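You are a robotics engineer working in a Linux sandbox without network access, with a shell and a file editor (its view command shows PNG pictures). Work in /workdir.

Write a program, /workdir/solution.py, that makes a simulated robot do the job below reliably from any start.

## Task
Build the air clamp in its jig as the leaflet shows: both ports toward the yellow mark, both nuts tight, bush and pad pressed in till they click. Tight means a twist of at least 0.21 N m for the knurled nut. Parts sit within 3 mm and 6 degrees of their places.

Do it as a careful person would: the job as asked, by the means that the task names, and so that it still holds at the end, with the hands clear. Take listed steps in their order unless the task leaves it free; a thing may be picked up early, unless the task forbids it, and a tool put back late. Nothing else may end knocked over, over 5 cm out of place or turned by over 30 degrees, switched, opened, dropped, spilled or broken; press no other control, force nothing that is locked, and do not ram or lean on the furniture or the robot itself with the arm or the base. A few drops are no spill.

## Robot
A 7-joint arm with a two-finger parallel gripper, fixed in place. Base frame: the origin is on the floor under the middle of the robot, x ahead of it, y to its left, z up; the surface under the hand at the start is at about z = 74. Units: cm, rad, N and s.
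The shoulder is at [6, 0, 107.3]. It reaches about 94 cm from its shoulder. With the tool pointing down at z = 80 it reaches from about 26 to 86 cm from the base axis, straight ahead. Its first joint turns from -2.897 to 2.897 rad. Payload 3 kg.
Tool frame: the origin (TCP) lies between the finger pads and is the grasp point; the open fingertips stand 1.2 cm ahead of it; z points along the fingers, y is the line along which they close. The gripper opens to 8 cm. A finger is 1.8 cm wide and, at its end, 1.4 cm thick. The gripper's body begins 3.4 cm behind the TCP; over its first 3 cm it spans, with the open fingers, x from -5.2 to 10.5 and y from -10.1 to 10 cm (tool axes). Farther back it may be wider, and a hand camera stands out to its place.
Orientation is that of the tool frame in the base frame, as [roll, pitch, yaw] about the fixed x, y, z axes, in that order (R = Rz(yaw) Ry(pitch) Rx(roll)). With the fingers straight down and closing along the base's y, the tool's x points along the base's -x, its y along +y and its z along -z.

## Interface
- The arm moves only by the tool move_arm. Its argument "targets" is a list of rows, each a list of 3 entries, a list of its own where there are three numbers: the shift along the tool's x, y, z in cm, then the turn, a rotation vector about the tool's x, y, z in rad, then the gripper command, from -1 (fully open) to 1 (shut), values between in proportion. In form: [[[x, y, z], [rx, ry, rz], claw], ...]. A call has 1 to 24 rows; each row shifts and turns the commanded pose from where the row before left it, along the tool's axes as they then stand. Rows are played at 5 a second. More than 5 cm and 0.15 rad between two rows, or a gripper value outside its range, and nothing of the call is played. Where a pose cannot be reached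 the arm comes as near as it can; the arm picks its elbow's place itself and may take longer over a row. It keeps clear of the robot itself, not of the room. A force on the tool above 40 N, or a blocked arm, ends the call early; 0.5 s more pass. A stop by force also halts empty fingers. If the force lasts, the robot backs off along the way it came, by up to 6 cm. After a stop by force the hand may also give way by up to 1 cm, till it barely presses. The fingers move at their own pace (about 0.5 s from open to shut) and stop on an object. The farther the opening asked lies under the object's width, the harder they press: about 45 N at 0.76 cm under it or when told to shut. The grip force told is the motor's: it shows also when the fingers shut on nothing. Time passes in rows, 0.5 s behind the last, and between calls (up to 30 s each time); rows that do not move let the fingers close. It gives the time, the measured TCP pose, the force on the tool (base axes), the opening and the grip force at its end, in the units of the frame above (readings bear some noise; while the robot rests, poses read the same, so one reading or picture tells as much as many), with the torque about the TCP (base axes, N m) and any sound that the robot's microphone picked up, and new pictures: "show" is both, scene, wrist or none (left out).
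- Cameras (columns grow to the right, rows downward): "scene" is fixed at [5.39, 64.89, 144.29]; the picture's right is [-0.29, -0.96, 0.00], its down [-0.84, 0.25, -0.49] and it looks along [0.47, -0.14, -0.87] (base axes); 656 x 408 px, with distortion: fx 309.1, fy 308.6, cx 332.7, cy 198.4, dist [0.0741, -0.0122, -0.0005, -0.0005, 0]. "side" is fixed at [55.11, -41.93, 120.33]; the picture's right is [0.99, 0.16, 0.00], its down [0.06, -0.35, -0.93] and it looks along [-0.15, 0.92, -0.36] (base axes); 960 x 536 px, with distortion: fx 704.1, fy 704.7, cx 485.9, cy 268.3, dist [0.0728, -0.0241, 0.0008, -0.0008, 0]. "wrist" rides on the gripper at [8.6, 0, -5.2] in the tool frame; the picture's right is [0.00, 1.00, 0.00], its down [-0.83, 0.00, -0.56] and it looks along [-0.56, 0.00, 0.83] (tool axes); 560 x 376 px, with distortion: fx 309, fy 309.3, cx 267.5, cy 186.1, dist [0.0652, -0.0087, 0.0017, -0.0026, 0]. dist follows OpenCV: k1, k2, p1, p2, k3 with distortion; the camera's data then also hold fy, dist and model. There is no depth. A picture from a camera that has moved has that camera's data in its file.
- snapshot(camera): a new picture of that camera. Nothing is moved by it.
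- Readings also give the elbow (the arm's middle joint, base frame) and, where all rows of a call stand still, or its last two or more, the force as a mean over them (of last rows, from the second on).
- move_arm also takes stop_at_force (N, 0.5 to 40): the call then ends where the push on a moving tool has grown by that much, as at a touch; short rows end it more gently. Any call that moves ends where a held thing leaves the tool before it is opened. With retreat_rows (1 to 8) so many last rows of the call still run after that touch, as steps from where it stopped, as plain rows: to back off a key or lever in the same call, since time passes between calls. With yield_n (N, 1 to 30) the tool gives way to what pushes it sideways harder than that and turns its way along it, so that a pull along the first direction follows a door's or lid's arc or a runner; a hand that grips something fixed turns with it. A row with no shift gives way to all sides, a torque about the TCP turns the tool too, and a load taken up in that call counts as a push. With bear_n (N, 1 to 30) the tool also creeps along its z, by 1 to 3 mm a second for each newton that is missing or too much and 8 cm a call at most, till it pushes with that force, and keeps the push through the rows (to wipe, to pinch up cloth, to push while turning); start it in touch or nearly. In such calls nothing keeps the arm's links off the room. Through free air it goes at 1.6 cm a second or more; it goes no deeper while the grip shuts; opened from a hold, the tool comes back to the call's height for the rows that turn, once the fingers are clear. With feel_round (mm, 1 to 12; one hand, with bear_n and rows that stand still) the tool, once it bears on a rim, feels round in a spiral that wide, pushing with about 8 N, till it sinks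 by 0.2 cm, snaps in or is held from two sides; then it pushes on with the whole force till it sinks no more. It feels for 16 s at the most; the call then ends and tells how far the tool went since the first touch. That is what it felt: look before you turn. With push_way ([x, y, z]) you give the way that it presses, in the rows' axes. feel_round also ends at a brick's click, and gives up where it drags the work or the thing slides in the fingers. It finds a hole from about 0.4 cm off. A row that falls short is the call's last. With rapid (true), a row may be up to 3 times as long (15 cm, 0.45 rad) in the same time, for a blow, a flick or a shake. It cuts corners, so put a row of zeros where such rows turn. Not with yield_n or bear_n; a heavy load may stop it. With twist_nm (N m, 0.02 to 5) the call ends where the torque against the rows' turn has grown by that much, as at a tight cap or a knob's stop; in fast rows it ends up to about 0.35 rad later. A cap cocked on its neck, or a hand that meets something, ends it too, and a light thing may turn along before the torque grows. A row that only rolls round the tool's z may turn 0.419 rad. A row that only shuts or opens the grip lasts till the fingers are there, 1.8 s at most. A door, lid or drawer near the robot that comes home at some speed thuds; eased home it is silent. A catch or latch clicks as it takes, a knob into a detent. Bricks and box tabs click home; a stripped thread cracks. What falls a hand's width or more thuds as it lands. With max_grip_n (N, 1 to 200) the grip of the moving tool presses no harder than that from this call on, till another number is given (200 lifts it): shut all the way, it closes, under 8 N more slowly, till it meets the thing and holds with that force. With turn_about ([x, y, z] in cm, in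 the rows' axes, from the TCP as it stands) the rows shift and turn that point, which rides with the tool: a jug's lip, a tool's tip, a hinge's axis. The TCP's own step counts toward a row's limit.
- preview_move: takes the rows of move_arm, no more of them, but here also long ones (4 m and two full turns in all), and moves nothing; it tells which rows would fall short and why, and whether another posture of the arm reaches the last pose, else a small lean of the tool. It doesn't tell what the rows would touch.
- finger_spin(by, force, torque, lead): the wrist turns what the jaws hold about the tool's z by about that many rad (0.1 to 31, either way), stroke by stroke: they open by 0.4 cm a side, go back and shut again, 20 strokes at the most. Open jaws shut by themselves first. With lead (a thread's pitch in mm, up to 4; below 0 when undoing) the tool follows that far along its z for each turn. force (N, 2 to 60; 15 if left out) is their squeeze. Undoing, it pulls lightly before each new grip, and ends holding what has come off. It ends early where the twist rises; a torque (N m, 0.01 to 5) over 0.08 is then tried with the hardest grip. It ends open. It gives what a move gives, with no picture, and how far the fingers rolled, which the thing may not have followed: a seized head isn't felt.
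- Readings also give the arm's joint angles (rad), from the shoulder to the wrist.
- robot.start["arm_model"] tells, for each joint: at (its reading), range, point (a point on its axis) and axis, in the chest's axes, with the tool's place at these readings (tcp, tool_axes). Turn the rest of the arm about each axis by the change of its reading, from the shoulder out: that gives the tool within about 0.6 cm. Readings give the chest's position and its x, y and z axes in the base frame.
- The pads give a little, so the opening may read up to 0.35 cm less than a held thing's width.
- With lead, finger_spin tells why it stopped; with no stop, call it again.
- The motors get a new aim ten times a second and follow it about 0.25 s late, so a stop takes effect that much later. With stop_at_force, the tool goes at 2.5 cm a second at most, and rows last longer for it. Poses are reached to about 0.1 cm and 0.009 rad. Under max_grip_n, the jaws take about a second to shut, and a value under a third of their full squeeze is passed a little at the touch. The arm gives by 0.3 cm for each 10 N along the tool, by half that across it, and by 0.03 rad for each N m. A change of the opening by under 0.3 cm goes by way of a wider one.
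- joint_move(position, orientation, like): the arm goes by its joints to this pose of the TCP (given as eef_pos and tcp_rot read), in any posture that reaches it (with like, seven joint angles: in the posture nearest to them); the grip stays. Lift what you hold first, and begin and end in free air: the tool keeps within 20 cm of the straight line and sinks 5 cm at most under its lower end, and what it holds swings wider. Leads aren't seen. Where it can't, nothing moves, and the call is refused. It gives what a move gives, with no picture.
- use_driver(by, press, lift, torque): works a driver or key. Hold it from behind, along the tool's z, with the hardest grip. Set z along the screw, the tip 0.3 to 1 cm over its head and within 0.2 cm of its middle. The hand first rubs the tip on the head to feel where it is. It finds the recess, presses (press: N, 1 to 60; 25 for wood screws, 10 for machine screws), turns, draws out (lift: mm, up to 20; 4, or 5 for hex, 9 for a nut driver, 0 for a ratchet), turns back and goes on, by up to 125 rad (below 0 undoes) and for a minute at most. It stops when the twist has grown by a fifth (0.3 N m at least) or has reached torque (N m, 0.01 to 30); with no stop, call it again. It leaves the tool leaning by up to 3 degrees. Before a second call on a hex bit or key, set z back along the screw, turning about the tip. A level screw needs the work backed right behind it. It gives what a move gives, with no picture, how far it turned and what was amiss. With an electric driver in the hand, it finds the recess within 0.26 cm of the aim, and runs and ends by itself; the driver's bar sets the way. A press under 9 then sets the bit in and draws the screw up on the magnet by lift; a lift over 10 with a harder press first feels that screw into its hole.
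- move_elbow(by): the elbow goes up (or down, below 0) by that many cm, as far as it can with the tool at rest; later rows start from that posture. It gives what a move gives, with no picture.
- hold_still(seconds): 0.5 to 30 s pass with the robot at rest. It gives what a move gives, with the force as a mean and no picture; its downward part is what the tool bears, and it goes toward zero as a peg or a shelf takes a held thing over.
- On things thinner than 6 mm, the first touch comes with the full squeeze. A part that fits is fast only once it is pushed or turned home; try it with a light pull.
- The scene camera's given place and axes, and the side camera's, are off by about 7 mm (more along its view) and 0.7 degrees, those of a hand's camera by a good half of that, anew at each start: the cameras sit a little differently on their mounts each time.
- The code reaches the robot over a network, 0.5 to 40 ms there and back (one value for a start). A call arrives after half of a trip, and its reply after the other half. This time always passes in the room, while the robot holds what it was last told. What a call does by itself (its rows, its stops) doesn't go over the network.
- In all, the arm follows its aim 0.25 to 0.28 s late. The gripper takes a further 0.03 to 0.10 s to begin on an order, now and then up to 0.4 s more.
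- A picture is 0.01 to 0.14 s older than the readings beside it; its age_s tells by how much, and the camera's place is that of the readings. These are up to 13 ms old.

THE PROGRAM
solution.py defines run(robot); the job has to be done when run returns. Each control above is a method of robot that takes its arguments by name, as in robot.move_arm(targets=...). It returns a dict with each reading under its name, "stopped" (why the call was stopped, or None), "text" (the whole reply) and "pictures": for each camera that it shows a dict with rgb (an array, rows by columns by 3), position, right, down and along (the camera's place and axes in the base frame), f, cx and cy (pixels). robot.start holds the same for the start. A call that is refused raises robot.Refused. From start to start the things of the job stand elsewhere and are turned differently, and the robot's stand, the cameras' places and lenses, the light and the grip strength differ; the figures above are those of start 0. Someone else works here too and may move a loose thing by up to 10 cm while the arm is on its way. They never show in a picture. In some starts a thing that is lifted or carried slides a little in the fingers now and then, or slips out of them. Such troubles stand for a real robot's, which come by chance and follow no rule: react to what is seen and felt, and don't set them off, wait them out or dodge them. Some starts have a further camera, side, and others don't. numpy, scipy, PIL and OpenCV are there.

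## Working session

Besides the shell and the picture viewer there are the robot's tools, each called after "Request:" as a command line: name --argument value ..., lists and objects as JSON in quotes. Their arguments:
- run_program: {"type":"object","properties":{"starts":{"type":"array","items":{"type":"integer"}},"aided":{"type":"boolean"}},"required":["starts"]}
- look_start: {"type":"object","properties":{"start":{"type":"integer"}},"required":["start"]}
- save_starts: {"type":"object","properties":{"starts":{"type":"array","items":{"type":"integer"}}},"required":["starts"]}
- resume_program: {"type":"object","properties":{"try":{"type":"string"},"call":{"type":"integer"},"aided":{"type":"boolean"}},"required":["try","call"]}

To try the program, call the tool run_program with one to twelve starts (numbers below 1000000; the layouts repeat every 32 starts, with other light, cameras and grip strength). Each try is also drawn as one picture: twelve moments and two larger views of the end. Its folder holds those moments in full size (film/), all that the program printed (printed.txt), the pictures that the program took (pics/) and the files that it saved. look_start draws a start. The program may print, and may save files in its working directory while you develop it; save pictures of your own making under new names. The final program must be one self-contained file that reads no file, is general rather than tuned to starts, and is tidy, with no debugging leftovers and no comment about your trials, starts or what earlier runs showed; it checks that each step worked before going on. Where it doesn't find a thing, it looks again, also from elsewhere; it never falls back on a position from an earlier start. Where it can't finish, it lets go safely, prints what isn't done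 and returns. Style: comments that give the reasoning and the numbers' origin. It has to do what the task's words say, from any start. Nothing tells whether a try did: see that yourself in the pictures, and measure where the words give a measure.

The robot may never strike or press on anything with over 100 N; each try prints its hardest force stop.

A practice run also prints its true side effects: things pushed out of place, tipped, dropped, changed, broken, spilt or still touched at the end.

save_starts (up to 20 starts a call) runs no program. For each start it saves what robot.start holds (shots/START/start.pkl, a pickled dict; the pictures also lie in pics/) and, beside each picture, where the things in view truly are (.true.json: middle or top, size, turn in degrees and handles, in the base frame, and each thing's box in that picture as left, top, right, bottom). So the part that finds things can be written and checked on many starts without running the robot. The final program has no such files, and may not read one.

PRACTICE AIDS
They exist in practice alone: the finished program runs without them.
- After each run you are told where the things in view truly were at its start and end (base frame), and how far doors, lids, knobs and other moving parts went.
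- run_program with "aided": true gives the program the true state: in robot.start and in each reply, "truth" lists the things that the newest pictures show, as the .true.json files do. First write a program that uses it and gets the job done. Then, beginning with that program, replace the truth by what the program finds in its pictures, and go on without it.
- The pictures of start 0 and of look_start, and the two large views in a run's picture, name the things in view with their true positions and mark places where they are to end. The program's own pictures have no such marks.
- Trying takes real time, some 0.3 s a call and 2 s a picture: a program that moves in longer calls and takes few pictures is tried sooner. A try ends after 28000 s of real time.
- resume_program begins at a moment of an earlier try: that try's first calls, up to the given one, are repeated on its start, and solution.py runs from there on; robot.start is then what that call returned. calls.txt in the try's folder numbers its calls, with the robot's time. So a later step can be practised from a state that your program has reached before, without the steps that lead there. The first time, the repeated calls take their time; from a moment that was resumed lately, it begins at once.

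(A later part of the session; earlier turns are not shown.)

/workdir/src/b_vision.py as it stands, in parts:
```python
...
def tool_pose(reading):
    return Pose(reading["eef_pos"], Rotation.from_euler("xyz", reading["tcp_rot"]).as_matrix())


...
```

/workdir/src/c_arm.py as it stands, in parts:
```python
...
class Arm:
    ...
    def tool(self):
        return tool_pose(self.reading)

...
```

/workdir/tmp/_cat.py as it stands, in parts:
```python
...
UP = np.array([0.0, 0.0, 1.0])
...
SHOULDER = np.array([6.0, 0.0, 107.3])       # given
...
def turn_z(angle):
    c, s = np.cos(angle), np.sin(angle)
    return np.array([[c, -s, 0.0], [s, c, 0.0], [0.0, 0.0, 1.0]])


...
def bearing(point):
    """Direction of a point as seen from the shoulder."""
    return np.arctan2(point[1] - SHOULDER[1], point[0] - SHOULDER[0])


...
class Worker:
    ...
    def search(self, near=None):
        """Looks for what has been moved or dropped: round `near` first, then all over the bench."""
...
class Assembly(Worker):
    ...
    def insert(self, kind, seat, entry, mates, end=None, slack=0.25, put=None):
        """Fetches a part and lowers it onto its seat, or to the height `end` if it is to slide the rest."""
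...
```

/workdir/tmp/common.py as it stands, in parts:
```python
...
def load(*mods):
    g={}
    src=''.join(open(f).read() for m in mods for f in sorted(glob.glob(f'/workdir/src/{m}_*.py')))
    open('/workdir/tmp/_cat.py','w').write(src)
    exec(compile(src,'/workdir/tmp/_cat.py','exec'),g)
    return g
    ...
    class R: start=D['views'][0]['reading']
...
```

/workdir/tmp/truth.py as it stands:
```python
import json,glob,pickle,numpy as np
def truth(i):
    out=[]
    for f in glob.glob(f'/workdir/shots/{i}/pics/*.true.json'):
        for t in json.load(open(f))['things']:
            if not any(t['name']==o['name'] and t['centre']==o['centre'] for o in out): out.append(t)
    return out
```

```bash
cd /workdir; grep -n -m1 -B22 "hardest press" runs/015_start44/log.txt | cut -c1-300; grep -l "hardest press" runs/*/log.txt
```

```text
80-> set_down 
81-   #40 t112 move_arm 2  -> 2.88 -14.20 89.92  F[-0.  0. -2.]  op 1.15  aim[-0.06  0.08 -0.02]
82-   #41 t115 move_arm 14 {'show': 'wrist'} -> 25.43 -12.49 86.93  F[-0.  0. -1.]  op 1.15  aim[-0.09  0.07  0.01]
83-      fit v24/1 piston (25.42 -12.50 76.01 | yaw 19.2 tilt 0.1 -0.3) d[-0.03 -0.01 -0.03] sup 0.92/0.77 hand [-0.03  0.03 10.92]
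84-      fit v24/1 piston (25.41 -12.50 75.98 | yaw 19.2 tilt -0.0 -0.1) d[-0.04 -0.01 -0.  ] sup 0.91/0.77 hand [-0.03  0.03 10.95]
85-> lower 73.59 4.00 
86-   #42 t118 move_arm 14 {'stop_at_force': 4.0} -> 25.47 -12.28 84.92  F[-0.  0.  0.]  op 1.15 stopped in row 12: the force on the tool changed by as much as was asked; the commanded pose now lies on the row's line, as far along as the tool got 
87-< lower held (25.45 -12.25 73.97 | yaw 19.2 tilt 0.1 -0.2) True
88-> let_go 0.50 
89-   #43 t119 move_arm 2  -> 25.47 -12.28 84.92  F[0. 0. 0.]  op 2.19  aim[-0.07 -0.19  0.  ]
90-   #44 t123 move_arm 17 {'stop_at_force': 10.0, 'show': 'wrist'} -> 25.33 -12.34 89.94  F[-0. -0.  0.]  op 2.19  aim[ 0.07 -0.13 -0.02]
91-< make_room  
92-> pick ring 
93-   #45 t125 move_arm 2  -> 25.32 -12.37 92.06  F[-0.  0.  0.]  op 2.19  aim[ 0.08 -0.1  -0.14]
94-   #46 t131 move_arm 24  -> -19.80 8.25 91.85  F[-0. -0. -0.]  op 3.97  aim[0.07 0.03 0.07]
95-   #47 t133 move_arm 11 {'show': 'wrist'} -> -25.18 8.66 82.62  F[-0.  0.  1.]  op 3.97  aim[-0.12 -0.24 -0.04]
96-      fit v25/1 ring (-25.26 8.71 73.99 | yaw 45.2 tilt 0.0 0.0) d[-0.   -0.02  0.  ] sup 0.95/1.00 
97-   #48 t138 move_arm 21 {'stop_at_force': 6.0, 'show': 'wrist'} -> -25.24 8.37 75.73  F[1. 0. 1.]  op 3.97 the forearm leant on something, up to 10 N aim[-0.05  0.03 -0.15]
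98-      fit v26/2 ring (-25.26 8.70 73.99 | yaw 45.8 tilt 0.0 0.0) d[ 0.   -0.01  0.  ] sup 0.92/0.97 
99-   #49 t139 move_arm 3  -> -25.24 8.38 75.74  F[-0. -0.  1.]  op 3.97 the forearm leant on something, up to 15 N aim[-0.08  0.03 -0.27]
100-   #50 t140 move_arm 3  -> -25.31 8.53 75.82  F[-1. -0.  0.]  op 3.97 the forearm leant on something, up to 26 N aim[-0.04 -0.11 -0.46]
101-   #51 t142 move_arm 3  -> -25.33 8.51 75.81  F[ 0. -0.  1.]  op 3.97 the forearm leant on something, up to 29 N aim[-0.   -0.18 -0.62]
102:   #52 t143 move_arm 3  -> -25.37 8.50 75.80  F[-1.  1.  0.]  op 3.97 the forearm leant on something, up to 35 N | hardest press of base, trunk or arm so far: 35 N aim[ 0.08 -0.25 -0.77]
runs/015_start44/log.txt
```

View /workdir/runs/015_start44/film.png

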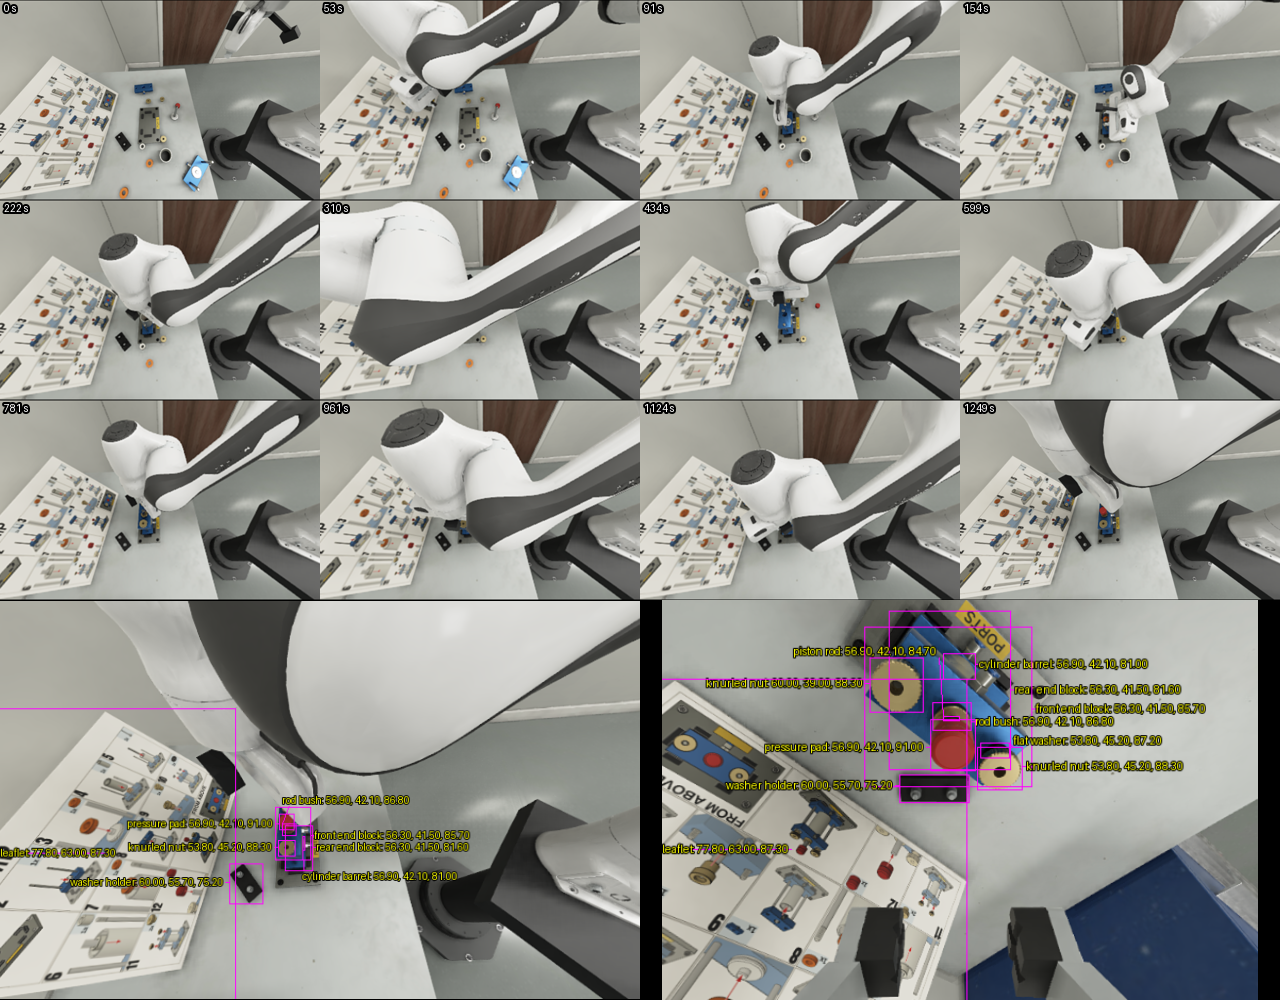

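```bash
cd /workdir; cat tmp/common.py; sed -n 102,112p runs/015_start44/log.txt | cut -c1-250; grep -c "leant\|brushed\|touched" runs/*/log.txt | grep -v ":0"; python3 - <<'E'
import pickle,numpy as np
np.set_printoptions(precision=2,suppress=True)
L=pickle.load(open('runs/015_start44/log.pkl','rb'))
for k in (25,26,27):
    r=L['views'][k]['reading']; print(r['text'])
print(L['jig'])
s=L['states'][1][2]
print([ (p,np.degrees(np.arctan2(R[1,0],R[0,0]))) for p,R in s['room'][1]])
sp=s['room'][2]; print(sp.shape, sp.min(0), sp.max(0))
E
ls runs/015_start44/pics | head -40; ls shots | head -50
```

```text
import sys, pickle, glob, json, time
sys.path.insert(0,'/workdir/tmp')
import numpy as np, cv2
np.set_printoptions(precision=2, suppress=True, linewidth=200)
def load(*mods):
    g={}
    src=''.join(open(f).read() for m in mods for f in sorted(glob.glob(f'/workdir/src/{m}_*.py')))
    open('/workdir/tmp/_cat.py','w').write(src)
    exec(compile(src,'/workdir/tmp/_cat.py','exec'),g)
    return g
def montage(ims, cols, path, scale=1.0):
    ims=[cv2.resize(i,None,fx=scale,fy=scale,interpolation=cv2.INTER_AREA if scale<1 else cv2.INTER_CUBIC) if scale!=1 else i for i in ims]
    h=max(i.shape[0] for i in ims); w=max(i.shape[1] for i in ims)
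    rows=(len(ims)+cols-1)//cols
    out=np.zeros((rows*h,cols*w,3),np.uint8)
    for k,i in enumerate(ims):
        out[k//cols*h:k//cols*h+i.shape[0],k%cols*w:k%cols*w+i.shape[1]]=i
    cv2.imwrite(path,out[...,::-1])
from truth import truth
NAMES={'rear end block':'rear block','front end block':'front block','buffer ring':'ring','cylinder barrel':'barrel','piston rod':'piston','stroke spacer':'spacer','flat washer':'washer','rod bush':'bush','pressure pad':'pad','knurled nut':'nut'}
def true_parts(i):
    out=[]
    for t in truth(i%32):
        k=NAMES.get(t['name'])
        if not k: continue
        c=np.array(t['centre'],float); yaw=np.radians(t['yaw'])
        if 'block' in k: c[:2]-=0.85*np.array([np.cos(yaw-np.pi/2),np.sin(yaw-np.pi/2)])
        c[2]=t['foot_top_z'][0]
        out.append((k,c,yaw))
    return out
def overlay(g, view, parts, others=(), zoom=3, box=None, radius=2.0, pad=12):
    im=np.clip(view.image*170,0,255).astype(np.uint8)
    ms=[g['Match'](p,view,others,radius) for p in parts]; ms=[m for m in ms if m.count]
    if box is None:
        if not ms: return np.zeros((10,10,3),np.uint8)
        px=np.vstack([m.pixels for m in ms]); box=(*np.maximum(px.min(0)-pad,0).astype(int),*(px.max(0)+pad).astype(int))
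    x0,y0,x1,y1=box
    im=cv2.resize(im[y0:y1,x0:x1],None,fx=zoom,fy=zoom,interpolation=cv2.INTER_CUBIC)
    for m in ms:
        for p,f,o in zip(m.pixels,m.found,m.offset):
            c=(0,255,0) if f and abs(o)<1 else (255,0,255) if f else (255,0,0)
            q=((p-(x0,y0)+0.5)*zoom-0.5)
            cv2.circle(im,tuple(int(round(x)) for x in q),1,c,-1)
    return im
def survey(g,s):
    n0,jp,jy,log=pickle.load(open(f'/workdir/runs/007_start{s}/log.pkl','rb'))
    mp,mR,ps=pickle.load(open(f'/workdir/tmp/found{s}.pkl','rb'))
    mount=g['Mount'](log[0]); mount.pose=g['Pose'](mp,mR)
    views=[g['View'](r,mount) for r in log]
    parts=[g['Part'](k,g['standing'](*p,y)) for k,p,y in ps]
    return views,parts
def state(g,run,name):
    D=pickle.load(open(glob.glob(f'/workdir/runs/{run}*/log.pkl')[0],'rb'))
    s=[x for x in D['states'] if x[0]==name][0][2]
    Part,Pose,Room=g['Part'],g['Pose'],g['Room']
    class R: start=D['views'][0]['reading']
    j=g['Assembly'](R)
    j.parts=[]
    for k,p,Rm,extra in s['parts']:
        j.parts.append(Part(k,Pose(p,Rm))); vars(j.parts[-1]).update(extra)
    j.jig=j.parts[0]; j.built={k:j.parts[i] for k,i in s['built'].items()}; j.wanted=s['wanted']; j.bench_z=s['bench_z']; j.arm.mount.pose=Pose(*s['mount'])
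    j.room=Room.__new__(Room); j.room.z=s['room'][0]; j.room.borders=[Pose(*b) for b in s['room'][1]]; j.room.spheres=s['room'][2]
    return j
   #52 t143 move_arm 3  -> -25.37 8.50 75.80  F[-1.  1.  0.]  op 3.97 the forearm leant on something, up to 35 N | hardest press of base, trunk or arm so far: 35 N aim[ 0.08 -0.25 -0.77]
   #53 t144 move_arm 3  -> -25.43 8.62 75.86  F[0. 0. 0.]  op 3.97 the forearm leant on something, up to 43 N | hardest press of base, trunk or arm so far: 43 N | stops so far: 1 | stopped in row 3: the arm was blocked (forearm on something outside);
   #54 t145 move_arm 3  -> -25.47 8.51 75.84  F[0. 1. 2.]  op 2.86 the forearm leant on something, up to 6 N | hardest press of base, trunk or arm so far: 43 N | stops so far: 1 aim[0.04 0.11 0.02]
   #55 t147 move_arm 7 {'show': 'wrist'} -> -25.36 8.61 78.74  F[-0.  0. -0.]  op 2.86 hardest press of base, trunk or arm so far: 43 N | stops so far: 1 aim[-0.07  0.01  0.12]
      fit v27/1 ring (-25.31 8.71 76.88 | yaw 45.8 tilt 0.2 1.1) d[-0.07 -0.16 -0.07] sup 0.89/0.73 hand [-1.35  0.04  1.29]
      fit v27/1 ring (-25.30 8.73 76.89 | yaw 45.9 tilt 0.0 0.1) d[-0.06 -0.15 -0.07] sup 0.89/0.75 hand [-1.33  0.05  1.29]
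< pick held (-25.30 8.73 76.89 | yaw 45.9 tilt 0.0 0.1) 
> line_up 78.20 
   #56 t150 move_arm 7  -> -25.42 8.76 93.01  F[ 0.  1. -0.]  op 2.86 hardest press of base, trunk or arm so far: 43 N | stops so far: 1 aim[-0.01 -0.13  0.04]
   #57 t154 move_arm 18 {'show': 'wrist'} -> -0.10 -0.15 82.89  F[-0. -0. -0.]  op 2.86 hardest press of base, trunk or arm so far: 43 N | stops so far: 1 aim[ 0.09 -0.    0.16]
      fit v28/1 ring (-0.08 -0.03 81.01 | yaw 50.5 tilt 0.2 0.6) d[-0.02 -0.03  0.02] sup 0.92/0.75 hand [-1.35  0.02  1.31]
runs/012_start32/log.txt:1
runs/014_start45/log.txt:6
runs/015_start44/log.txt:7
t: 133.3
eef_pos: [45.22, 66.0, 82.62]
tcp_rot: [3.138, -0.85, 0.705]
ft_force: [-0.4, 0.0, 1.0]
mean force: [0.26, 0.14, -0.04]
moment: [-0.04, -0.02, -0.02]
opening: 3.97
grasp_force: 0.0
joint angles: [0.698, 0.909, 0.377, 1.536, -1.979, 0.403, -1.211]
elbow: [26.69, 21.24, 120.79]
joints allow a turn about the tool's z of: [3.84, -2.618]
chest position: [0.01, 0.0, 107.31]
chest axes: [[1.0, 0.0, 0.0], [0.0, 1.0, 0.0], [0.0, 0.0, 1.0]]
t: 138.2
eef_pos: [44.98, 65.84, 75.73]
tcp_rot: [3.138, -0.854, 0.705]
ft_force: [0.9, 0.3, 0.7]
mean force: [0.03, 0.05, -0.06]
moment: [-0.01, 0.03, 0.03]
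opening: 3.97
grasp_force: 0.0
joint angles: [0.728, 1.056, 0.356, 1.44, -2.124, 0.421, -1.086]
elbow: [27.45, 22.87, 115.73]
joints allow a turn about the tool's z of: [3.665, -4.189]
the forearm leant on something, up to 10 N
chest position: [-0.01, -0.02, 107.31]
chest axes: [[1.0, 0.0, 0.0002], [0.0, 1.0, 0.0002], [-0.0002, -0.0002, 1.0]]
t: 147.4
eef_pos: [45.06, 66.09, 78.74]
tcp_rot: [-3.138, -0.866, 0.702]
ft_force: [-0.1, 0.0, -0.4]
mean force: [-0.14, -0.1, 0.34]
moment: [0.0, 0.0, -0.02]
opening: 2.86
grasp_force: 31.6
joint angles: [0.726, 0.991, 0.356, 1.48, -2.091, 0.414, -1.103]
elbow: [27.01, 22.44, 118.09]
joints allow a turn about the tool's z of: [3.84, -4.189]
chest position: [0.01, -0.01, 107.3]
chest axes: [[1.0, 0.0, 0.0], [0.0, 1.0, 0.0], [0.0, 0.0, 1.0]]
hardest press of base, trunk or arm so far: 43 N
stops so far: 1
(array([56.92, 42.08, 73.99]), np.float64(-0.7845769966944234))
[(array([84.8 , 14.25, 73.99]), np.float64(-134.95295061364)), (array([72.19, 55.  , 73.99]), np.float64(-49.76579609273891)), (array([29.04, 69.92, 73.99]), np.float64(45.04704938636002)), (array([38.44, 23.79, 73.99]), np.float64(134.70327470928152))]
(1697, 4) [12.27 39.35 73.99  0.5 ] [100.16 107.9  100.49   0.7 ]
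000_scene.json
000_scene.png
000_side.json
000_side.png
000_wrist.json
000_wrist.png
002_wrist.json
002_wrist.png
003_wrist.json
003_wrist.png
004_wrist.json
004_wrist.png
006_wrist.json
006_wrist.png
007_wrist.json
007_wrist.png
009_wrist.json
009_wrist.png
010_wrist.json
010_wrist.png
011_wrist.json
011_wrist.png
013_wrist.json
013_wrist.png
014_wrist.json
014_wrist.png
016_wrist.json
016_wrist.png
017_wrist.json
017_wrist.png
019_wrist.json
019_wrist.png
022_wrist.json
022_wrist.png
023_wrist.json
023_wrist.png
027_wrist.json
027_wrist.png
032_wrist.json
032_wrist.png
0
1
10
11
12
13
14
15
16
17
18
19
2
20
21
22
23
24
25
26
27
28
29
3
30
31
4
5
6
7
8
9
```

```bash
cd /workdir; python3 - <<'E'
import pickle,numpy as np,sys
sys.path.insert(0,'tmp')
from common import *
from scipy.spatial.transform import Rotation as Ro
S=pickle.load(open('shots/12/start.pkl','rb'))
M=S['arm_model']; print(M)
L=pickle.load(open('runs/015_start44/log.pkl','rb'))
print(L['views'][26]['reading'].keys())
s=[x for x in L['states'] if x[0]=='barrel'][0][2]
for k,p,R,e in s['parts']: print(k,p)
E
grep -n "leant\|brushed\|touched" runs/012_start32/log.txt runs/014_start45/log.txt | cut -c1-260; cat tmp/truth.py; python3 -c "
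import sys; sys.path.insert(0,'tmp')
from truth import truth
for t in truth(12): print(t)" | cut -c1-250
```

```text
{'at': [0.24016, -0.14713, -0.34296, 2.38377, -0.06318, 0.89727, -0.06004], 'range': [[-2.86234, 2.86234], [-1.72788, 1.72788], [-2.86234, 2.86234], [0.10472, 3.03687], [-2.86234, 2.86234], [-0.57596, 3.12414], [-3.64774, 2.07694]], 'point': [[6.0, 0.0, 0.0], [6.0, 0.0, 0.0], [1.5, -1.1, 31.26], [9.63, -1.97, 32.4], [44.68, -4.6, 14.88], [44.68, -4.6, 14.88], [53.47, -5.13, 4.18]], 'axis': [[0.0, 0.0, 1.0], [-0.2378, 0.9713, 0.0], [-0.1423, -0.0348, 0.9892], [0.0992, 0.9938, 0.0493], [0.7803, -0.0469, -0.6237], [0.0601, 0.9982, 0.0], [0.0, 0.0, -1.0]], 'slides': [False, False, False, False, False, False, False], 'tcp': [53.47, -5.13, -5.82], 'tool_axes': [[-1.0, 0.0001, 0.0], [0.0001, 1.0, 0.0], [0.0, 0.0, -1.0]]}
dict_keys(['stopped', 'text', 't', 'eef_pos', 'tcp_rot', 'ft_force', 'mean force', 'moment', 'opening', 'grasp_force', 'joint angles', 'elbow', "joints allow a turn about the tool's z of", 'the forearm leant on something, up to 10 N', 'chest position', 'chest axes', 'pictures'])
jig [56.92 42.08 73.99]
ring [56.97 42.02 77.6 ]
holder [60.03 55.69 73.99]
ring [44.36 53.56 73.99]
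spacer [51.19 51.18 73.99]
rear block [57.01 42.05 75.  ]
nut [66.1  32.79 73.99]
bush [60.83 26.73 73.99]
front block [74.86 28.24 73.99]
nut [46.03 42.58 73.99]
pad [51.68 23.89 73.99]
barrel [40.89 47.08 73.99]
piston [66.27 15.43 73.99]
washer [62.22 55.49 75.79]
washer [57.84 55.88 75.79]
runs/012_start32/log.txt:473:!! pick the hand touched something on its way to the nut
runs/014_start45/log.txt:474:!! pick the hand touched something on its way to the washer
runs/014_start45/log.txt:488:!! pick the hand touched something on its way to the washer
runs/014_start45/log.txt:502:!! pick the hand touched something on its way to the washer
runs/014_start45/log.txt:516:!! pick the hand touched something on its way to the washer
runs/014_start45/log.txt:530:!! pick the hand touched something on its way to the washer
runs/014_start45/log.txt:531:!! attempt the hand touched something on its way to the washer
import json,glob,pickle,numpy as np
def truth(i):
    out=[]
    for f in glob.glob(f'/workdir/shots/{i}/pics/*.true.json'):
        for t in json.load(open(f))['things']:
            if not any(t['name']==o['name'] and t['centre']==o['centre'] for o in out): out.append(t)
    return out
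{'name': 'rear end block', 'centre': [29.2, 43.0, 80.6], 'size': [11.0, 6.7, 13.2], 'yaw': 90.0, 'tilt': 0, 'foot_top_z': [74.0, 87.2]}
{'name': 'buffer ring', 'centre': [45.2, 66.1, 74.4], 'size': [3.0, 3.0, 0.8], 'yaw': -59.0, 'tilt': 0, 'foot_top_z': [74.0, 74.8]}
{'name': 'cylinder barrel', 'centre': [40.9, 47.1, 78.0], 'size': [4.7, 4.7, 8.0], 'yaw': 150.0, 'tilt': 0, 'foot_top_z': [74.0, 82.0]}
{'name': 'piston rod', 'centre': [49.0, 30.2, 80.3], 'size': [3.9, 3.9, 12.6], 'yaw': -173.0, 'tilt': 0, 'foot_top_z': [74.0, 86.6]}
{'name': 'stroke spacer', 'centre': [51.2, 51.2, 75.0], 'size': [2.4, 2.4, 2.0], 'yaw': 84.0, 'tilt': 0, 'foot_top_z': [74.0, 76.0]}
{'name': 'buffer ring', 'centre': [44.4, 53.5, 74.4], 'size': [3.0, 3.0, 0.8], 'yaw': 8.0, 'tilt': 0, 'foot_top_z': [74.0, 74.8]}
{'name': 'front end block', 'centre': [74.2, 28.8, 75.3], 'size': [11.0, 6.7, 2.6], 'yaw': -130.0, 'tilt': 0, 'foot_top_z': [74.0, 76.6], 'box': [470, 205, 558, 275]}
{'name': 'flat washer', 'centre': [57.9, 55.9, 76.0], 'size': [2.3, 2.3, 0.4], 'yaw': -5.0, 'tilt': 0, 'foot_top_z': [75.8, 76.2]}
{'name': 'flat washer', 'centre': [62.2, 55.5, 76.0], 'size': [2.3, 2.3, 0.4], 'yaw': -5.0, 'tilt': 0, 'foot_top_z': [75.8, 76.2]}
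{'name': 'rod bush', 'centre': [60.9, 26.7, 75.1], 'size': [2.6, 2.6, 2.3], 'yaw': 85.0, 'tilt': 0, 'foot_top_z': [74.0, 76.3], 'box': [538, 135, 563, 162]}
{'name': 'pressure pad', 'centre': [51.7, 23.9, 75.0], 'size': [2.6, 2.6, 2.0], 'yaw': 86.0, 'tilt': 0, 'foot_top_z': [74.0, 76.0], 'box': [553, 45, 565, 71]}
{'name': 'knurled nut', 'centre': [46.1, 42.6, 74.9], 'size': [3.0, 3.0, 1.8], 'yaw': -20.0, 'tilt': 0, 'foot_top_z': [74.0, 75.8]}
{'name': 'knurled nut', 'centre': [66.1, 32.8, 74.9], 'size': [3.0, 3.0, 1.8], 'yaw': -8.0, 'tilt': 0, 'foot_top_z': [74.0, 75.8]}
```

```bash
cd /workdir; cat > tmp/fk.py <<'E'
import numpy as np
from scipy.spatial.transform import Rotation as Ro
def fk(M,q,chest=np.array([0,0,107.3])):
    P=np.array(M['point'],float); A=np.array(M['axis'],float); A/=np.linalg.norm(A,axis=1)[:,None]
    t=np.array(M['tcp'],float); T=np.array(M['tool_axes'],float).T
    for k in range(7):
        R=Ro.from_rotvec(A[k]*(q[k]-M['at'][k])).as_matrix()
        P[k+1:]=(P[k+1:]-P[k])@R.T+P[k]; A[k+1:]=A[k+1:]@R.T; t=R@(t-P[k])+P[k]; T=R@T
    return P+chest,A,t+chest,T
E
python3 - <<'E'
import pickle,numpy as np,sys
sys.path.insert(0,'tmp')
from common import *
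from fk import fk
S=pickle.load(open('shots/12/start.pkl','rb'))
M=S['arm_model']
L=pickle.load(open('runs/015_start44/log.pkl','rb'))
g=load(*'abcdefg')
for k in (25,26,28,29):
    r=L['views'][k]['reading']
    P,A,t,T=fk(M,r['joint angles']); print(r['joint angles'],t,r['eef_pos']); print(P[3:]); print(A[4:]); print('model wrist',g['wrist_point'](g['tool_pose'](r)))
E
```

```text
[0.698, 0.909, 0.377, 1.536, -1.979, 0.403, -1.211] [45.22 65.95 82.59] [45.22, 66.0, 82.62]
[[ 26.76  21.38 120.66]
 [ 40.21  50.96  98.6 ]
 [ 40.21  50.96  98.6 ]
 [ 39.48  61.1   89.19]]
[[ 0.22  0.67 -0.71]
 [-0.24 -0.67 -0.7 ]
 [ 0.57  0.48 -0.66]]
model wrist [30.27 50.83 89.84]
[0.728, 1.056, 0.356, 1.44, -2.124, 0.421, -1.086] [45.02 65.84 75.7 ] [44.98, 65.84, 75.73]
[[ 27.46  22.98 116.12]
 [ 40.19  51.6   92.42]
 [ 40.19  51.6   92.42]
 [ 39.26  60.98  82.27]]
[[ 0.2   0.64 -0.74]
 [-0.14 -0.73 -0.67]
 [ 0.58  0.49 -0.66]]
model wrist [30.01 50.65 82.86]
[-0.077, 0.834, 0.723, 1.869, -2.723, 0.251, -0.998] [56.75 42.06 82.93] [56.74, 42.05, 82.89]
[[ 33.9    3.32 123.95]
 [ 53.03  27.81  99.93]
 [ 53.03  27.81  99.93]
 [ 51.37  36.65  89.39]]
[[ 0.31  0.61 -0.73]
 [-0.   -0.77 -0.64]
 [ 0.54  0.54 -0.65]]
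model wrist [41.2  27.23 89.59]
[-0.082, 0.899, 0.723, 1.854, -2.775, 0.283, -0.991] [56.78 41.8  80.32] [56.84, 41.78, 80.35]
[[ 34.94   3.1  122.12]
 [ 53.08  27.61  97.37]
 [ 53.08  27.61  97.37]
 [ 51.41  36.4   86.79]]
[[ 0.28  0.61 -0.74]
 [ 0.01 -0.77 -0.64]
 [ 0.54  0.54 -0.65]]
model wrist [41.29 26.98 87.05]
```

```bash
cd /workdir; python3 - <<'E'
import pickle,numpy as np,sys,glob
sys.path.insert(0,'tmp')
from common import *
from fk import fk
S=pickle.load(open('shots/12/start.pkl','rb'))
M=S['arm_model']
g=load(*'abcdefg')
rows=[]
for f in sorted(glob.glob('runs/01[2-5]*/log.pkl')):
    try: L=pickle.load(open(f,'rb'))
    except Exception as e: continue
    for k,v in enumerate(L['views']):
        r=v['reading']; q=r['joint angles']
        P,A,t,T=fk(M,q); tool=g['tool_pose'](r)
        z=tool.R[:,2]; c=tool.p-20.7*z; n=g['wrist_point'](tool)-c; a=P[4]-(t-20.7*T[:,2])
        az=np.arctan2(np.cross(n,a)@z,n@a)
        o,s,_=g['turn_z'](g['bearing'](tool.p)).T@z
        rows.append((o,s,az,q[2],q[4],q[5],g['apart'](tool.p,g['SHOULDER']),tool.p[2]))
        if o>0.5: print(f[5:16],k,np.array(rows[-1]))
R=np.array(rows)
for lo,hi in ((-.5,-.2),(-.2,-.05),(-.05,.05),(.05,.2),(.2,.35),(.35,.5),(.5,1)):
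    m=(R[:,0]>lo)&(R[:,0]<=hi)
    if m.any(): print(lo,hi,m.sum(),'az',np.percentile(R[m,2],[0,5,50,95,100]),'q3',np.percentile(R[m,3],[0,50,100]),'q6',np.percentile(R[m,5],[0,50,100]))
E
```

```text
012_start32 19 [ 0.75  0.01 -2.38  0.54 -2.74  0.26 65.3  82.45]
012_start32 20 [ 0.75  0.01 -2.39  0.55 -2.83  0.35 65.41 75.52]
012_start32 21 [ 0.75  0.01 -2.39  0.55 -2.79  0.31 65.48 78.45]
012_start32 22 [ 0.76  0.02 -2.4   0.69 -2.81  0.35 60.36 82.48]
012_start32 23 [ 0.76  0.03 -2.4   0.68 -2.85  0.39 60.41 80.12]
012_start32 24 [ 0.76  0.02 -2.4   0.7  -2.79  0.32 60.46 84.01]
012_start35 21 [ 0.67 -0.34 -2.41  0.27 -2.35  0.6  48.8  82.63]
012_start35 22 [ 0.67 -0.33 -2.52  0.24 -2.46  0.73 48.84 75.6 ]
012_start35 23 [ 0.68 -0.33 -2.49  0.25 -2.43  0.68 48.73 78.6 ]
012_start35 24 [ 0.75  0.02 -2.54  0.57 -2.86  0.31 60.55 82.83]
012_start35 25 [ 0.75  0.02 -2.48  0.61 -2.86  0.37 60.54 80.21]
012_start35 26 [ 0.75  0.02 -2.42  0.67 -2.78  0.31 60.39 84.22]
014_start45 19 [ 0.68 -0.32 -2.48  0.47 -2.42  0.66 44.12 82.34]
014_start45 20 [ 0.68 -0.32 -2.53  0.44 -2.53  0.84 44.18 75.49]
014_start45 21 [ 0.68 -0.32 -2.51  0.46 -2.48  0.77 44.02 78.5 ]
014_start45 22 [ 0.75 -0.04 -2.61  0.38 -2.81  0.32 60.47 82.95]
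014_start45 23 [ 0.75 -0.04 -2.62  0.39 -2.84  0.37 60.56 80.25]
014_start45 24 [ 0.75 -0.04 -2.59  0.41 -2.8   0.33 60.65 82.75]
014_start45 25 [ 0.75 -0.04 -2.62  0.38 -2.83  0.37 60.55 80.19]
014_start45 26 [ 0.75 -0.05 -2.59  0.39 -2.78  0.3  60.42 84.17]
014_start47 21 [ 0.75  0.09 -2.16  1.01 -2.83  0.43 53.95 82.56]
014_start47 22 [ 0.75  0.09 -1.78  1.01 -2.86  0.59 53.87 75.65]
014_start47 23 [ 0.75  0.09 -1.76  1.06 -2.79  0.57 53.83 78.57]
014_start47 24 [ 0.75  0.07 -1.58  1.05 -2.47  0.45 65.72 82.9 ]
014_start47 25 [ 0.75  0.07 -1.6   1.02 -2.53  0.46 65.73 80.22]
014_start47 26 [ 0.75  0.07 -1.58  1.05 -2.44  0.44 65.76 84.22]
015_start44 25 [ 0.71 -0.25 -1.71  0.38 -1.98  0.4  76.77 82.62]
015_start44 26 [ 0.71 -0.25 -1.83  0.36 -2.12  0.42 76.51 75.73]
015_start44 27 [ 0.72 -0.25 -1.82  0.36 -2.09  0.41 76.77 78.74]
015_start44 28 [ 0.76  0.07 -2.2   0.72 -2.72  0.25 65.9  82.89]
015_start44 29 [ 0.76  0.08 -2.21  0.72 -2.77  0.28 65.8  80.35]
015_start44 30 [ 0.76  0.07 -2.2   0.72 -2.72  0.25 65.93 83.12]
015_start44 31 [ 0.76  0.08 -2.21  0.72 -2.77  0.28 66.01 80.4 ]
015_start44 32 [ 0.76  0.07 -2.2   0.73 -2.71  0.24 65.92 84.34]
015_start45 19 [ 0.68 -0.32 -2.48  0.46 -2.43  0.65 44.2  82.38]
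015_start45 20 [ 0.68 -0.31 -2.54  0.44 -2.53  0.83 44.08 75.64]
015_start45 21 [ 0.68 -0.31 -2.52  0.45 -2.49  0.76 44.07 78.56]
015_start45 22 [ 0.75 -0.05 -2.61  0.38 -2.8   0.33 60.53 82.54]
015_start45 23 [ 0.75 -0.05 -2.61  0.38 -2.82  0.37 60.52 80.2 ]
015_start45 24 [ 0.75 -0.05 -2.6   0.38 -2.78  0.3  60.4  84.06]
015_start46 23 [ 0.69 -0.3  -2.56  0.31 -2.47  0.63 41.71 82.84]
015_start46 24 [ 0.68 -0.31 -2.64  0.3  -2.56  0.82 41.66 75.61]
015_start46 25 [ 0.69 -0.3  -2.62  0.31 -2.54  0.75 41.7  78.47]
015_start46 26 [ 0.75  0.01 -2.44  0.64 -2.81  0.33 60.24 82.66]
015_start46 27 [ 0.75  0.02 -2.45  0.62 -2.85  0.37 60.4  80.03]
015_start46 28 [ 0.75  0.02 -2.44  0.64 -2.78  0.3  60.57 84.2 ]
015_start47 21 [ 0.74  0.07 -2.2   0.98 -2.83  0.43 53.87 82.6 ]
015_start47 22 [ 0.75  0.08 -1.8   1.   -2.86  0.6  53.91 75.53]
015_start47 23 [ 0.75  0.08 -1.8   1.05 -2.8   0.58 53.86 78.54]
015_start47 24 [ 0.75  0.07 -1.61  1.03 -2.48  0.45 65.74 82.66]
015_start47 25 [ 0.75  0.07 -1.63  1.01 -2.55  0.46 65.7  80.08]
015_start47 26 [ 0.75  0.07 -1.63  1.03 -2.45  0.42 65.72 84.16]
-0.5 -0.2 153 az [-0.37 -0.2  -0.02  0.51  0.59] q3 [-0.71  0.21  2.11] q6 [1.3  1.51 1.76]
-0.2 -0.05 44 az [-0.56 -0.45 -0.27 -0.2  -0.2 ] q3 [0.21 0.52 0.86] q6 [0.62 1.02 1.36]
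-0.05 0.05 664 az [-0.83 -0.55 -0.2   0.21  0.77] q3 [-0.73  0.52  2.46] q6 [0.15 0.84 1.32]
0.05 0.2 70 az [-0.79 -0.74 -0.04  0.21  0.5 ] q3 [-0.26  0.47  1.29] q6 [0.02 0.68 1.09]
0.2 0.35 25 az [-0.61 -0.47  0.03  0.29  0.31] q3 [-0.35  0.26  1.28] q6 [0.34 0.72 1.01]
0.35 0.5 10 az [-0.93 -0.92 -0.83 -0.54 -0.54] q3 [0.02 0.48 0.59] q6 [0.06 0.15 0.26]
0.5 1 52 az [-2.64 -2.62 -2.4  -1.61 -1.58] q3 [0.24 0.56 1.06] q6 [0.24 0.41 0.84]
```

```bash
cd /workdir; cat tmp/t23.py; ls tmp | tr '\n' ' '; grep -c "left the tool" runs/*/log.txt | grep -v ":0"; nproc; free -g | head -2; python3 - <<'E'
import pickle,numpy as np,sys,glob
sys.path.insert(0,'tmp')
from common import *
from fk import fk
S=pickle.load(open('shots/12/start.pkl','rb'))
M=S['arm_model']
g=load(*'abcdefg')
rows=[]
SH=g['SHOULDER']
for f in sorted(glob.glob('runs/01[2-5]*/log.pkl')):
    try: L=pickle.load(open(f,'rb'))
    except Exception as e: continue
    for k,v in enumerate(L['views']):
        r=v['reading']; q=r['joint angles']
        P,A,t,T=fk(M,q); 
        c=t-20.7*T[:,2]; u=(c-SH)/np.linalg.norm(c-SH); side=np.cross([0,0,1],u); side/=np.linalg.norm(side); up=np.cross(u,side)
        E=P[4]-38.4*A[4]
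        e=E-SH
        o,s,_=g['turn_z'](g['bearing'](t)).T@T[:,2]
        rows.append((o,s,np.arctan2(e@side,e@up),np.hypot(e@side,e@up),e@u,np.linalg.norm(c-SH),np.linalg.norm(e),np.linalg.norm(E-c),t[2]))
R=np.array(rows); np.save('tmp/post.npy',R)
for lo,hi in ((-.5,-.2),(-.2,-.05),(-.05,.05),(.05,.2),(.2,.35),(.35,.5),(.5,1)):
    m=(R[:,0]>lo)&(R[:,0]<=hi)&(R[:,8]<95)
    if m.any(): print(lo,hi,m.sum(),'swivel',np.percentile(R[m,2],[0,5,50,95,100]),'S-E',np.percentile(R[m,6],[0,50,100]),'E-c',np.percentile(R[m,7],[0,50,100]))
E
```

```text
from common import *
g=load(*'abcdefg'); globals().update(g)
for run in ('014_start44','014_start46'):
    j=state(g,run,'first ring'); rear=j.built['rear block']; seat=j.on(rear,2.6)()
    J=standing(*j.jig.pose.p[:2],0,j.jig.pose.yaw); t=time.time()
    def pick(part,tool): j.cur=part; print('pick',part.kind,J.local(part.pose.p))
    def sd(pose,tool): j.cur.pose=pose; print('down',J.local(pose.p))
    j.pick=pick; j.set_down=sd
    put=j.make_room(j.loose('ring')[0],seat,0.25); print(list(put)); j.fetch('ring',put); print(time.time()-t)
j=state(g,'014_start45','second washer'); w=j.loose('washer')[0]; t=time.time(); print({k:round(v[0],2) for k,v in j.options(w,w.pose).items()},time.time()-t,len(j.obstacles()))
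_cat.py a.png a.txt b.png b.txt ba.py c.png common.py dev_survey.py ed.py final.py fk.py found32.pkl found33.pkl found34.pkl found35.pkl found36.pkl found37.pkl found38.pkl found39.pkl found40.pkl found41.pkl found42.pkl found43.pkl g.png h1.py he.npy k1.py leaf.png lg.sh m1.py m10.py m2.py m3.py m4.py m5.py m6.py m7.py m8.py m9.py nut.sh o.png resume.py sc0.png sc1.png show.py t1.py t10.py t11.py t2.py t20.py t21.py t22.py t23.py t3.py t4.py t5.py t6.py t7.py t8.py t9.py truth.py vis.py runs/015_start47/log.txt:2
2
               total        used        free      shared  buff/cache   available
Mem:               3           0           2           0           0           3
-0.5 -0.2 10 swivel [-0.21 -0.21 -0.16  0.14  0.14] S-E [40.06 40.76 40.8 ] E-c [46.94 47.   47.16]
-0.2 -0.05 40 swivel [-0.84 -0.82 -0.32 -0.18 -0.16] S-E [38.69 40.4  40.89] E-c [44.11 46.11 47.05]
-0.05 0.05 611 swivel [-1.04 -0.9  -0.25  0.32  0.63] S-E [37.5  40.82 40.9 ] E-c [40.68 45.29 46.89]
0.05 0.2 57 swivel [-1.22 -1.04 -0.23 -0.03  0.13] S-E [37.54 40.68 40.9 ] E-c [39.6  44.39 46.34]
0.2 0.35 22 swivel [-1.2  -1.19 -0.23  0.42  0.44] S-E [37.63 40.84 40.89] E-c [42.16 44.75 46.1 ]
0.35 0.5 10 swivel [-0.35 -0.35 -0.25 -0.1  -0.09] S-E [40.01 40.16 40.61] E-c [39.88 40.64 41.58]
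0.5 1 52 swivel [-1.15 -1.1  -0.45 -0.2  -0.14] S-E [38.45 40.69 40.9 ] E-c [41.36 42.67 45.35]
```

```bash
cd /workdir; cat > tmp/w1.py <<'E'
import pickle,numpy as np,sys,glob
sys.path.insert(0,'tmp')
from common import *
from fk import fk
S=pickle.load(open('shots/12/start.pkl','rb'))
M=S['arm_model']
g=load(*'abcdefg'); globals().update(g)
SW=np.array([-1.1,-0.7,-0.3,0.1,0.5])
def unit(v): return v/np.linalg.norm(v,axis=-1,keepdims=True)
def arm_points(tool):
    z=tool.R[:,2]; hub=tool.p-20.7*z
    d=np.linalg.norm(hub-SHOULDER); out=(hub-SHOULDER)/d; side=unit(np.cross(UP,out))
    along=(d*d+40.7**2-45**2)/(2*d)
    elbows=SHOULDER+along*out+np.sqrt(max(40.7**2-along**2,25))*(np.outer(np.cos(SW),np.cross(out,side))+np.outer(np.sin(SW),side))
    pin=unit(np.cross(elbows-hub,z))
    wrists=hub+8.8*np.cross(z,pin)
    return wrists,pin,elbows
rows=[]
for f in sorted(glob.glob('runs/01[2-5]*/log.pkl')):
    try: L=pickle.load(open(f,'rb'))
    except Exception as e: continue
    for k,v in enumerate(L['views']):
        r=v['reading']; q=r['joint angles']
        P,A,t,T=fk(M,q); tool=tool_pose(r)
        if t[2]>95: continue
        w,pin,e=arm_points(tool)
        o,s,_=turn_z(bearing(t)).T@T[:,2]
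        b=P[4]+8.2*A[5]
        rows.append((o,np.linalg.norm(w-P[4],axis=1).min(),np.linalg.norm(w+8.2*pin-b,axis=1).min(),np.linalg.norm(w-8.2*pin-b,axis=1).min(),b[2],(w+8.2*pin)[:,2].min(),(w-8.2*pin)[:,2].min(),t[2]))
R=np.array(rows)
for lo,hi in ((-.5,-.2),(-.2,-.05),(-.05,.05),(.05,.2),(.2,.35),(.35,.5),(.5,1)):
    m=(R[:,0]>lo)&(R[:,0]<=hi)
    print(lo,hi,m.sum(),*[np.percentile(R[m,k],[50,95,100]) for k in (1,2,3)])
print(R[(R[:,0]>.5)&(R[:,7]<81)])
E
python3 tmp/w1.py
```

```text
-0.5 -0.2 10 [0.43 0.84 0.91] [13.16 14.89 14.93] [0.58 1.16 1.28]
-0.2 -0.05 40 [0.3  0.92 1.05] [11.3  12.49 13.1 ] [0.41 1.27 1.4 ]
-0.05 0.05 611 [0.5  1.45 2.69] [10.82 15.34 17.08] [0.69 1.98 3.71]
0.05 0.2 57 [0.74 3.66 4.65] [ 9.68 13.23 14.11] [1.04 4.99 6.38]
0.2 0.35 22 [0.53 1.4  1.55] [12.03 15.59 15.77] [0.72 1.96 2.12]
0.35 0.5 10 [0.59 2.25 2.39] [1.77 3.49 3.51] [0.85 3.05 3.25]
0.5 1 52 [0.75 2.28 2.41] [10.08 16.37 16.87] [1.02 3.16 3.26]
[[ 0.75  2.41  9.19  3.23 89.71 89.57 83.66 75.52]
 [ 0.75  2.27  8.77  3.15 92.53 91.98 86.23 78.4 ]
 [ 0.76  2.36  9.18  3.26 94.2  94.04 88.1  80.11]
 [ 0.67  0.37 10.11  0.45 93.7  92.29 88.18 75.59]
 [ 0.68  0.52 10.07  0.67 96.41 95.42 90.83 78.6 ]
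 [ 0.75  1.78  8.2   2.42 95.1  94.12 88.26 80.19]
 [ 0.68  0.42 10.77  0.6  93.57 91.65 88.61 75.52]
 [ 0.68  0.18 10.63  0.26 96.38 94.8  91.29 78.44]
 [ 0.75  0.38  6.68  0.51 96.86 94.34 88.75 80.21]
 [ 0.75  0.38  6.72  0.49 96.77 94.3  88.75 80.12]
 [ 0.75  0.48 16.87  0.7  84.02 91.   84.43 75.64]
 [ 0.75  0.18 16.57  0.2  86.79 93.53 86.94 78.54]
 [ 0.75  0.39 16.01  0.47 87.62 93.2  87.33 80.29]
 [ 0.71  0.96 13.16  1.34 86.97 94.26 84.18 75.7 ]
 [ 0.72  1.05 13.12  1.4  89.56 96.91 86.73 78.7 ]
 [ 0.76  1.07 10.32  1.44 92.14 93.29 87.24 80.32]
 [ 0.76  1.04 10.35  1.43 92.13 93.3  87.27 80.39]
 [ 0.68  0.42 10.74  0.58 93.72 91.8  88.76 75.63]
 [ 0.68  0.11 10.5   0.15 96.5  94.84 91.31 78.56]
 [ 0.75  0.42  6.77  0.58 96.82 94.34 88.8  80.16]
 [ 0.68  0.03 10.08  0.09 94.5  91.55 89.04 75.63]
 [ 0.69  0.31  9.79  0.44 97.18 94.5  91.47 78.48]
 [ 0.75  2.01  8.47  2.79 94.73 93.99 88.16 80.  ]
 [ 0.75  0.32 16.72  0.42 84.14 90.89 84.39 75.5 ]
 [ 0.75  0.19 16.21  0.26 87.17 93.49 86.99 78.54]
 [ 0.75  0.49 15.91  0.72 87.62 93.11 87.27 80.07]]
```

```bash
cd /workdir; python3 - <<'E'
import re,glob,numpy as np
for f in sorted(glob.glob('runs/01[2-5]*/log.txt')):
    last={}
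    for l in open(f):
        m=re.search(r'fit v(\d+)/1 (\D+) \(.*tilt (\S+) (\S+)\) d\[(.*?)\] sup (\S+)/(\S+) hand \[(.*)\]',l)
        if m:
            d=np.array(m[5].split(),float)
            if np.abs(d).max()>0.2 or float(m[6])<0.5: print(f[5:16],l.strip()[:150])
E
```

```text
012_start32 fit v46/1 ring (-0.10 -0.38 93.94 | yaw 80.2 tilt 0.2 -0.9) d[ 0.01 -0.02 -0.03] sup 0.47/0.79 hand [-0.24  0.02  1.4 ]
012_start32 fit v46/1 ring (-0.13 -0.37 93.92 | yaw 80.2 tilt 0.1 -0.3) d[-0.02 -0.01 -0.  ] sup 0.46/0.79 hand [-0.27  0.03  1.42]
012_start32 fit v47/1 ring (-0.03 -0.25 91.48 | yaw 80.2 tilt 0.2 -0.4) d[-0.   -0.01 -0.  ] sup 0.49/0.79 hand [-0.27  0.02  1.42]
012_start32 fit v67/1 washer (-3.80 12.63 78.75 | yaw 155.5 tilt 0.0 -0.0) d[-0.1   0.02 -0.  ] sup 0.39/0.72 hand [-0.07  0.01  1.  ]
012_start32 fit v68/1 washer (-4.55 -0.14 91.15 | yaw 159.9 tilt 0.7 1.8) d[ 0.    0.08 -0.02] sup 0.48/0.72 hand [-0.07  0.08  0.98]
012_start32 fit v68/1 washer (-4.54 -0.08 91.13 | yaw 159.9 tilt -0.2 0.3) d[-0.03  0.02  0.  ] sup 0.38/0.72 hand [-0.09  0.03  1.  ]
012_start32 fit v69/1 washer (-4.45 -0.09 88.67 | yaw 159.9 tilt -0.2 0.3) d[ 0.   -0.02  0.  ] sup 0.37/0.73 hand [-0.09  0.01  1.  ]
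012_start35 fit v47/1 ring (-25.73 -14.85 76.96 | yaw 44.5 tilt 0.1 -0.0) d[-0.08 -0.01 -0.01] sup 0.47/0.82 hand [-0.28 -0.01  1.43]
012_start35 fit v65/1 washer (9.27 11.82 78.93 | yaw 161.1 tilt -0.6 1.1) d[-0.06  0.03 -0.12] sup 0.42/0.72 hand [-0.07 -0.03  1.  ]
012_start35 fit v65/1 washer (9.21 11.80 78.82 | yaw 161.1 tilt 0.0 0.0) d[-0.13  0.04 -0.  ] sup 0.30/0.71 hand [-0.14 -0.03  1.11]
012_start35 fit v66/1 washer (-4.49 -0.03 91.29 | yaw 109.8 tilt 1.1 1.2) d[-0.01  0.06 -0.03] sup 0.42/0.73 hand [-0.15  0.04  1.09]
012_start35 fit v66/1 washer (-4.48 0.02 91.27 | yaw 109.8 tilt 0.1 -0.2) d[-0.03  0.02  0.  ] sup 0.38/0.71 hand [-0.17 -0.01  1.11]
012_start35 fit v67/1 washer (-4.44 -0.10 88.69 | yaw 110.0 tilt 0.3 0.5) d[-0.    0.01  0.  ] sup 0.47/0.71 hand [-0.17 -0.    1.11]
012_start35 fit v67/1 washer (-4.43 -0.10 88.70 | yaw 109.9 tilt -0.1 0.1) d[0. 0. 0.] sup 0.45/0.71 hand [-0.17 -0.01  1.11]
014_start45 fit v84/1 washer (4.43 13.24 78.79 | yaw -160.7 tilt -0.0 0.0) d[-0.09 -0.01  0.  ] sup 0.47/0.71 hand [-0.12  0.08  1.04]
014_start47 fit v29/1 barrel (-29.29 -9.77 76.95 | yaw 43.5 tilt 0.3 -0.3) d[ 0.03  0.06 -0.  ] sup 0.49/0.72 hand [0.01 0.02 7.59]
014_start47 fit v68/1 washer (-4.45 -0.12 91.23 | yaw -179.9 tilt 0.1 0.1) d[-0.01  0.    0.  ] sup 0.48/0.73 hand [-0.16 -0.    1.05]
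014_start47 fit v69/1 washer (-4.37 -0.01 88.58 | yaw -179.9 tilt 0.1 0.1) d[-0. -0.  0.] sup 0.47/0.73 hand [-0.16 -0.    1.05]
015_start47 fit v35/1 piston (-29.08 -1.58 76.71 | yaw 43.7 tilt 1.2 -0.5) d[-0.17  0.02  0.24] sup 0.85/0.82 hand [-0.1   0.   11.26]
```

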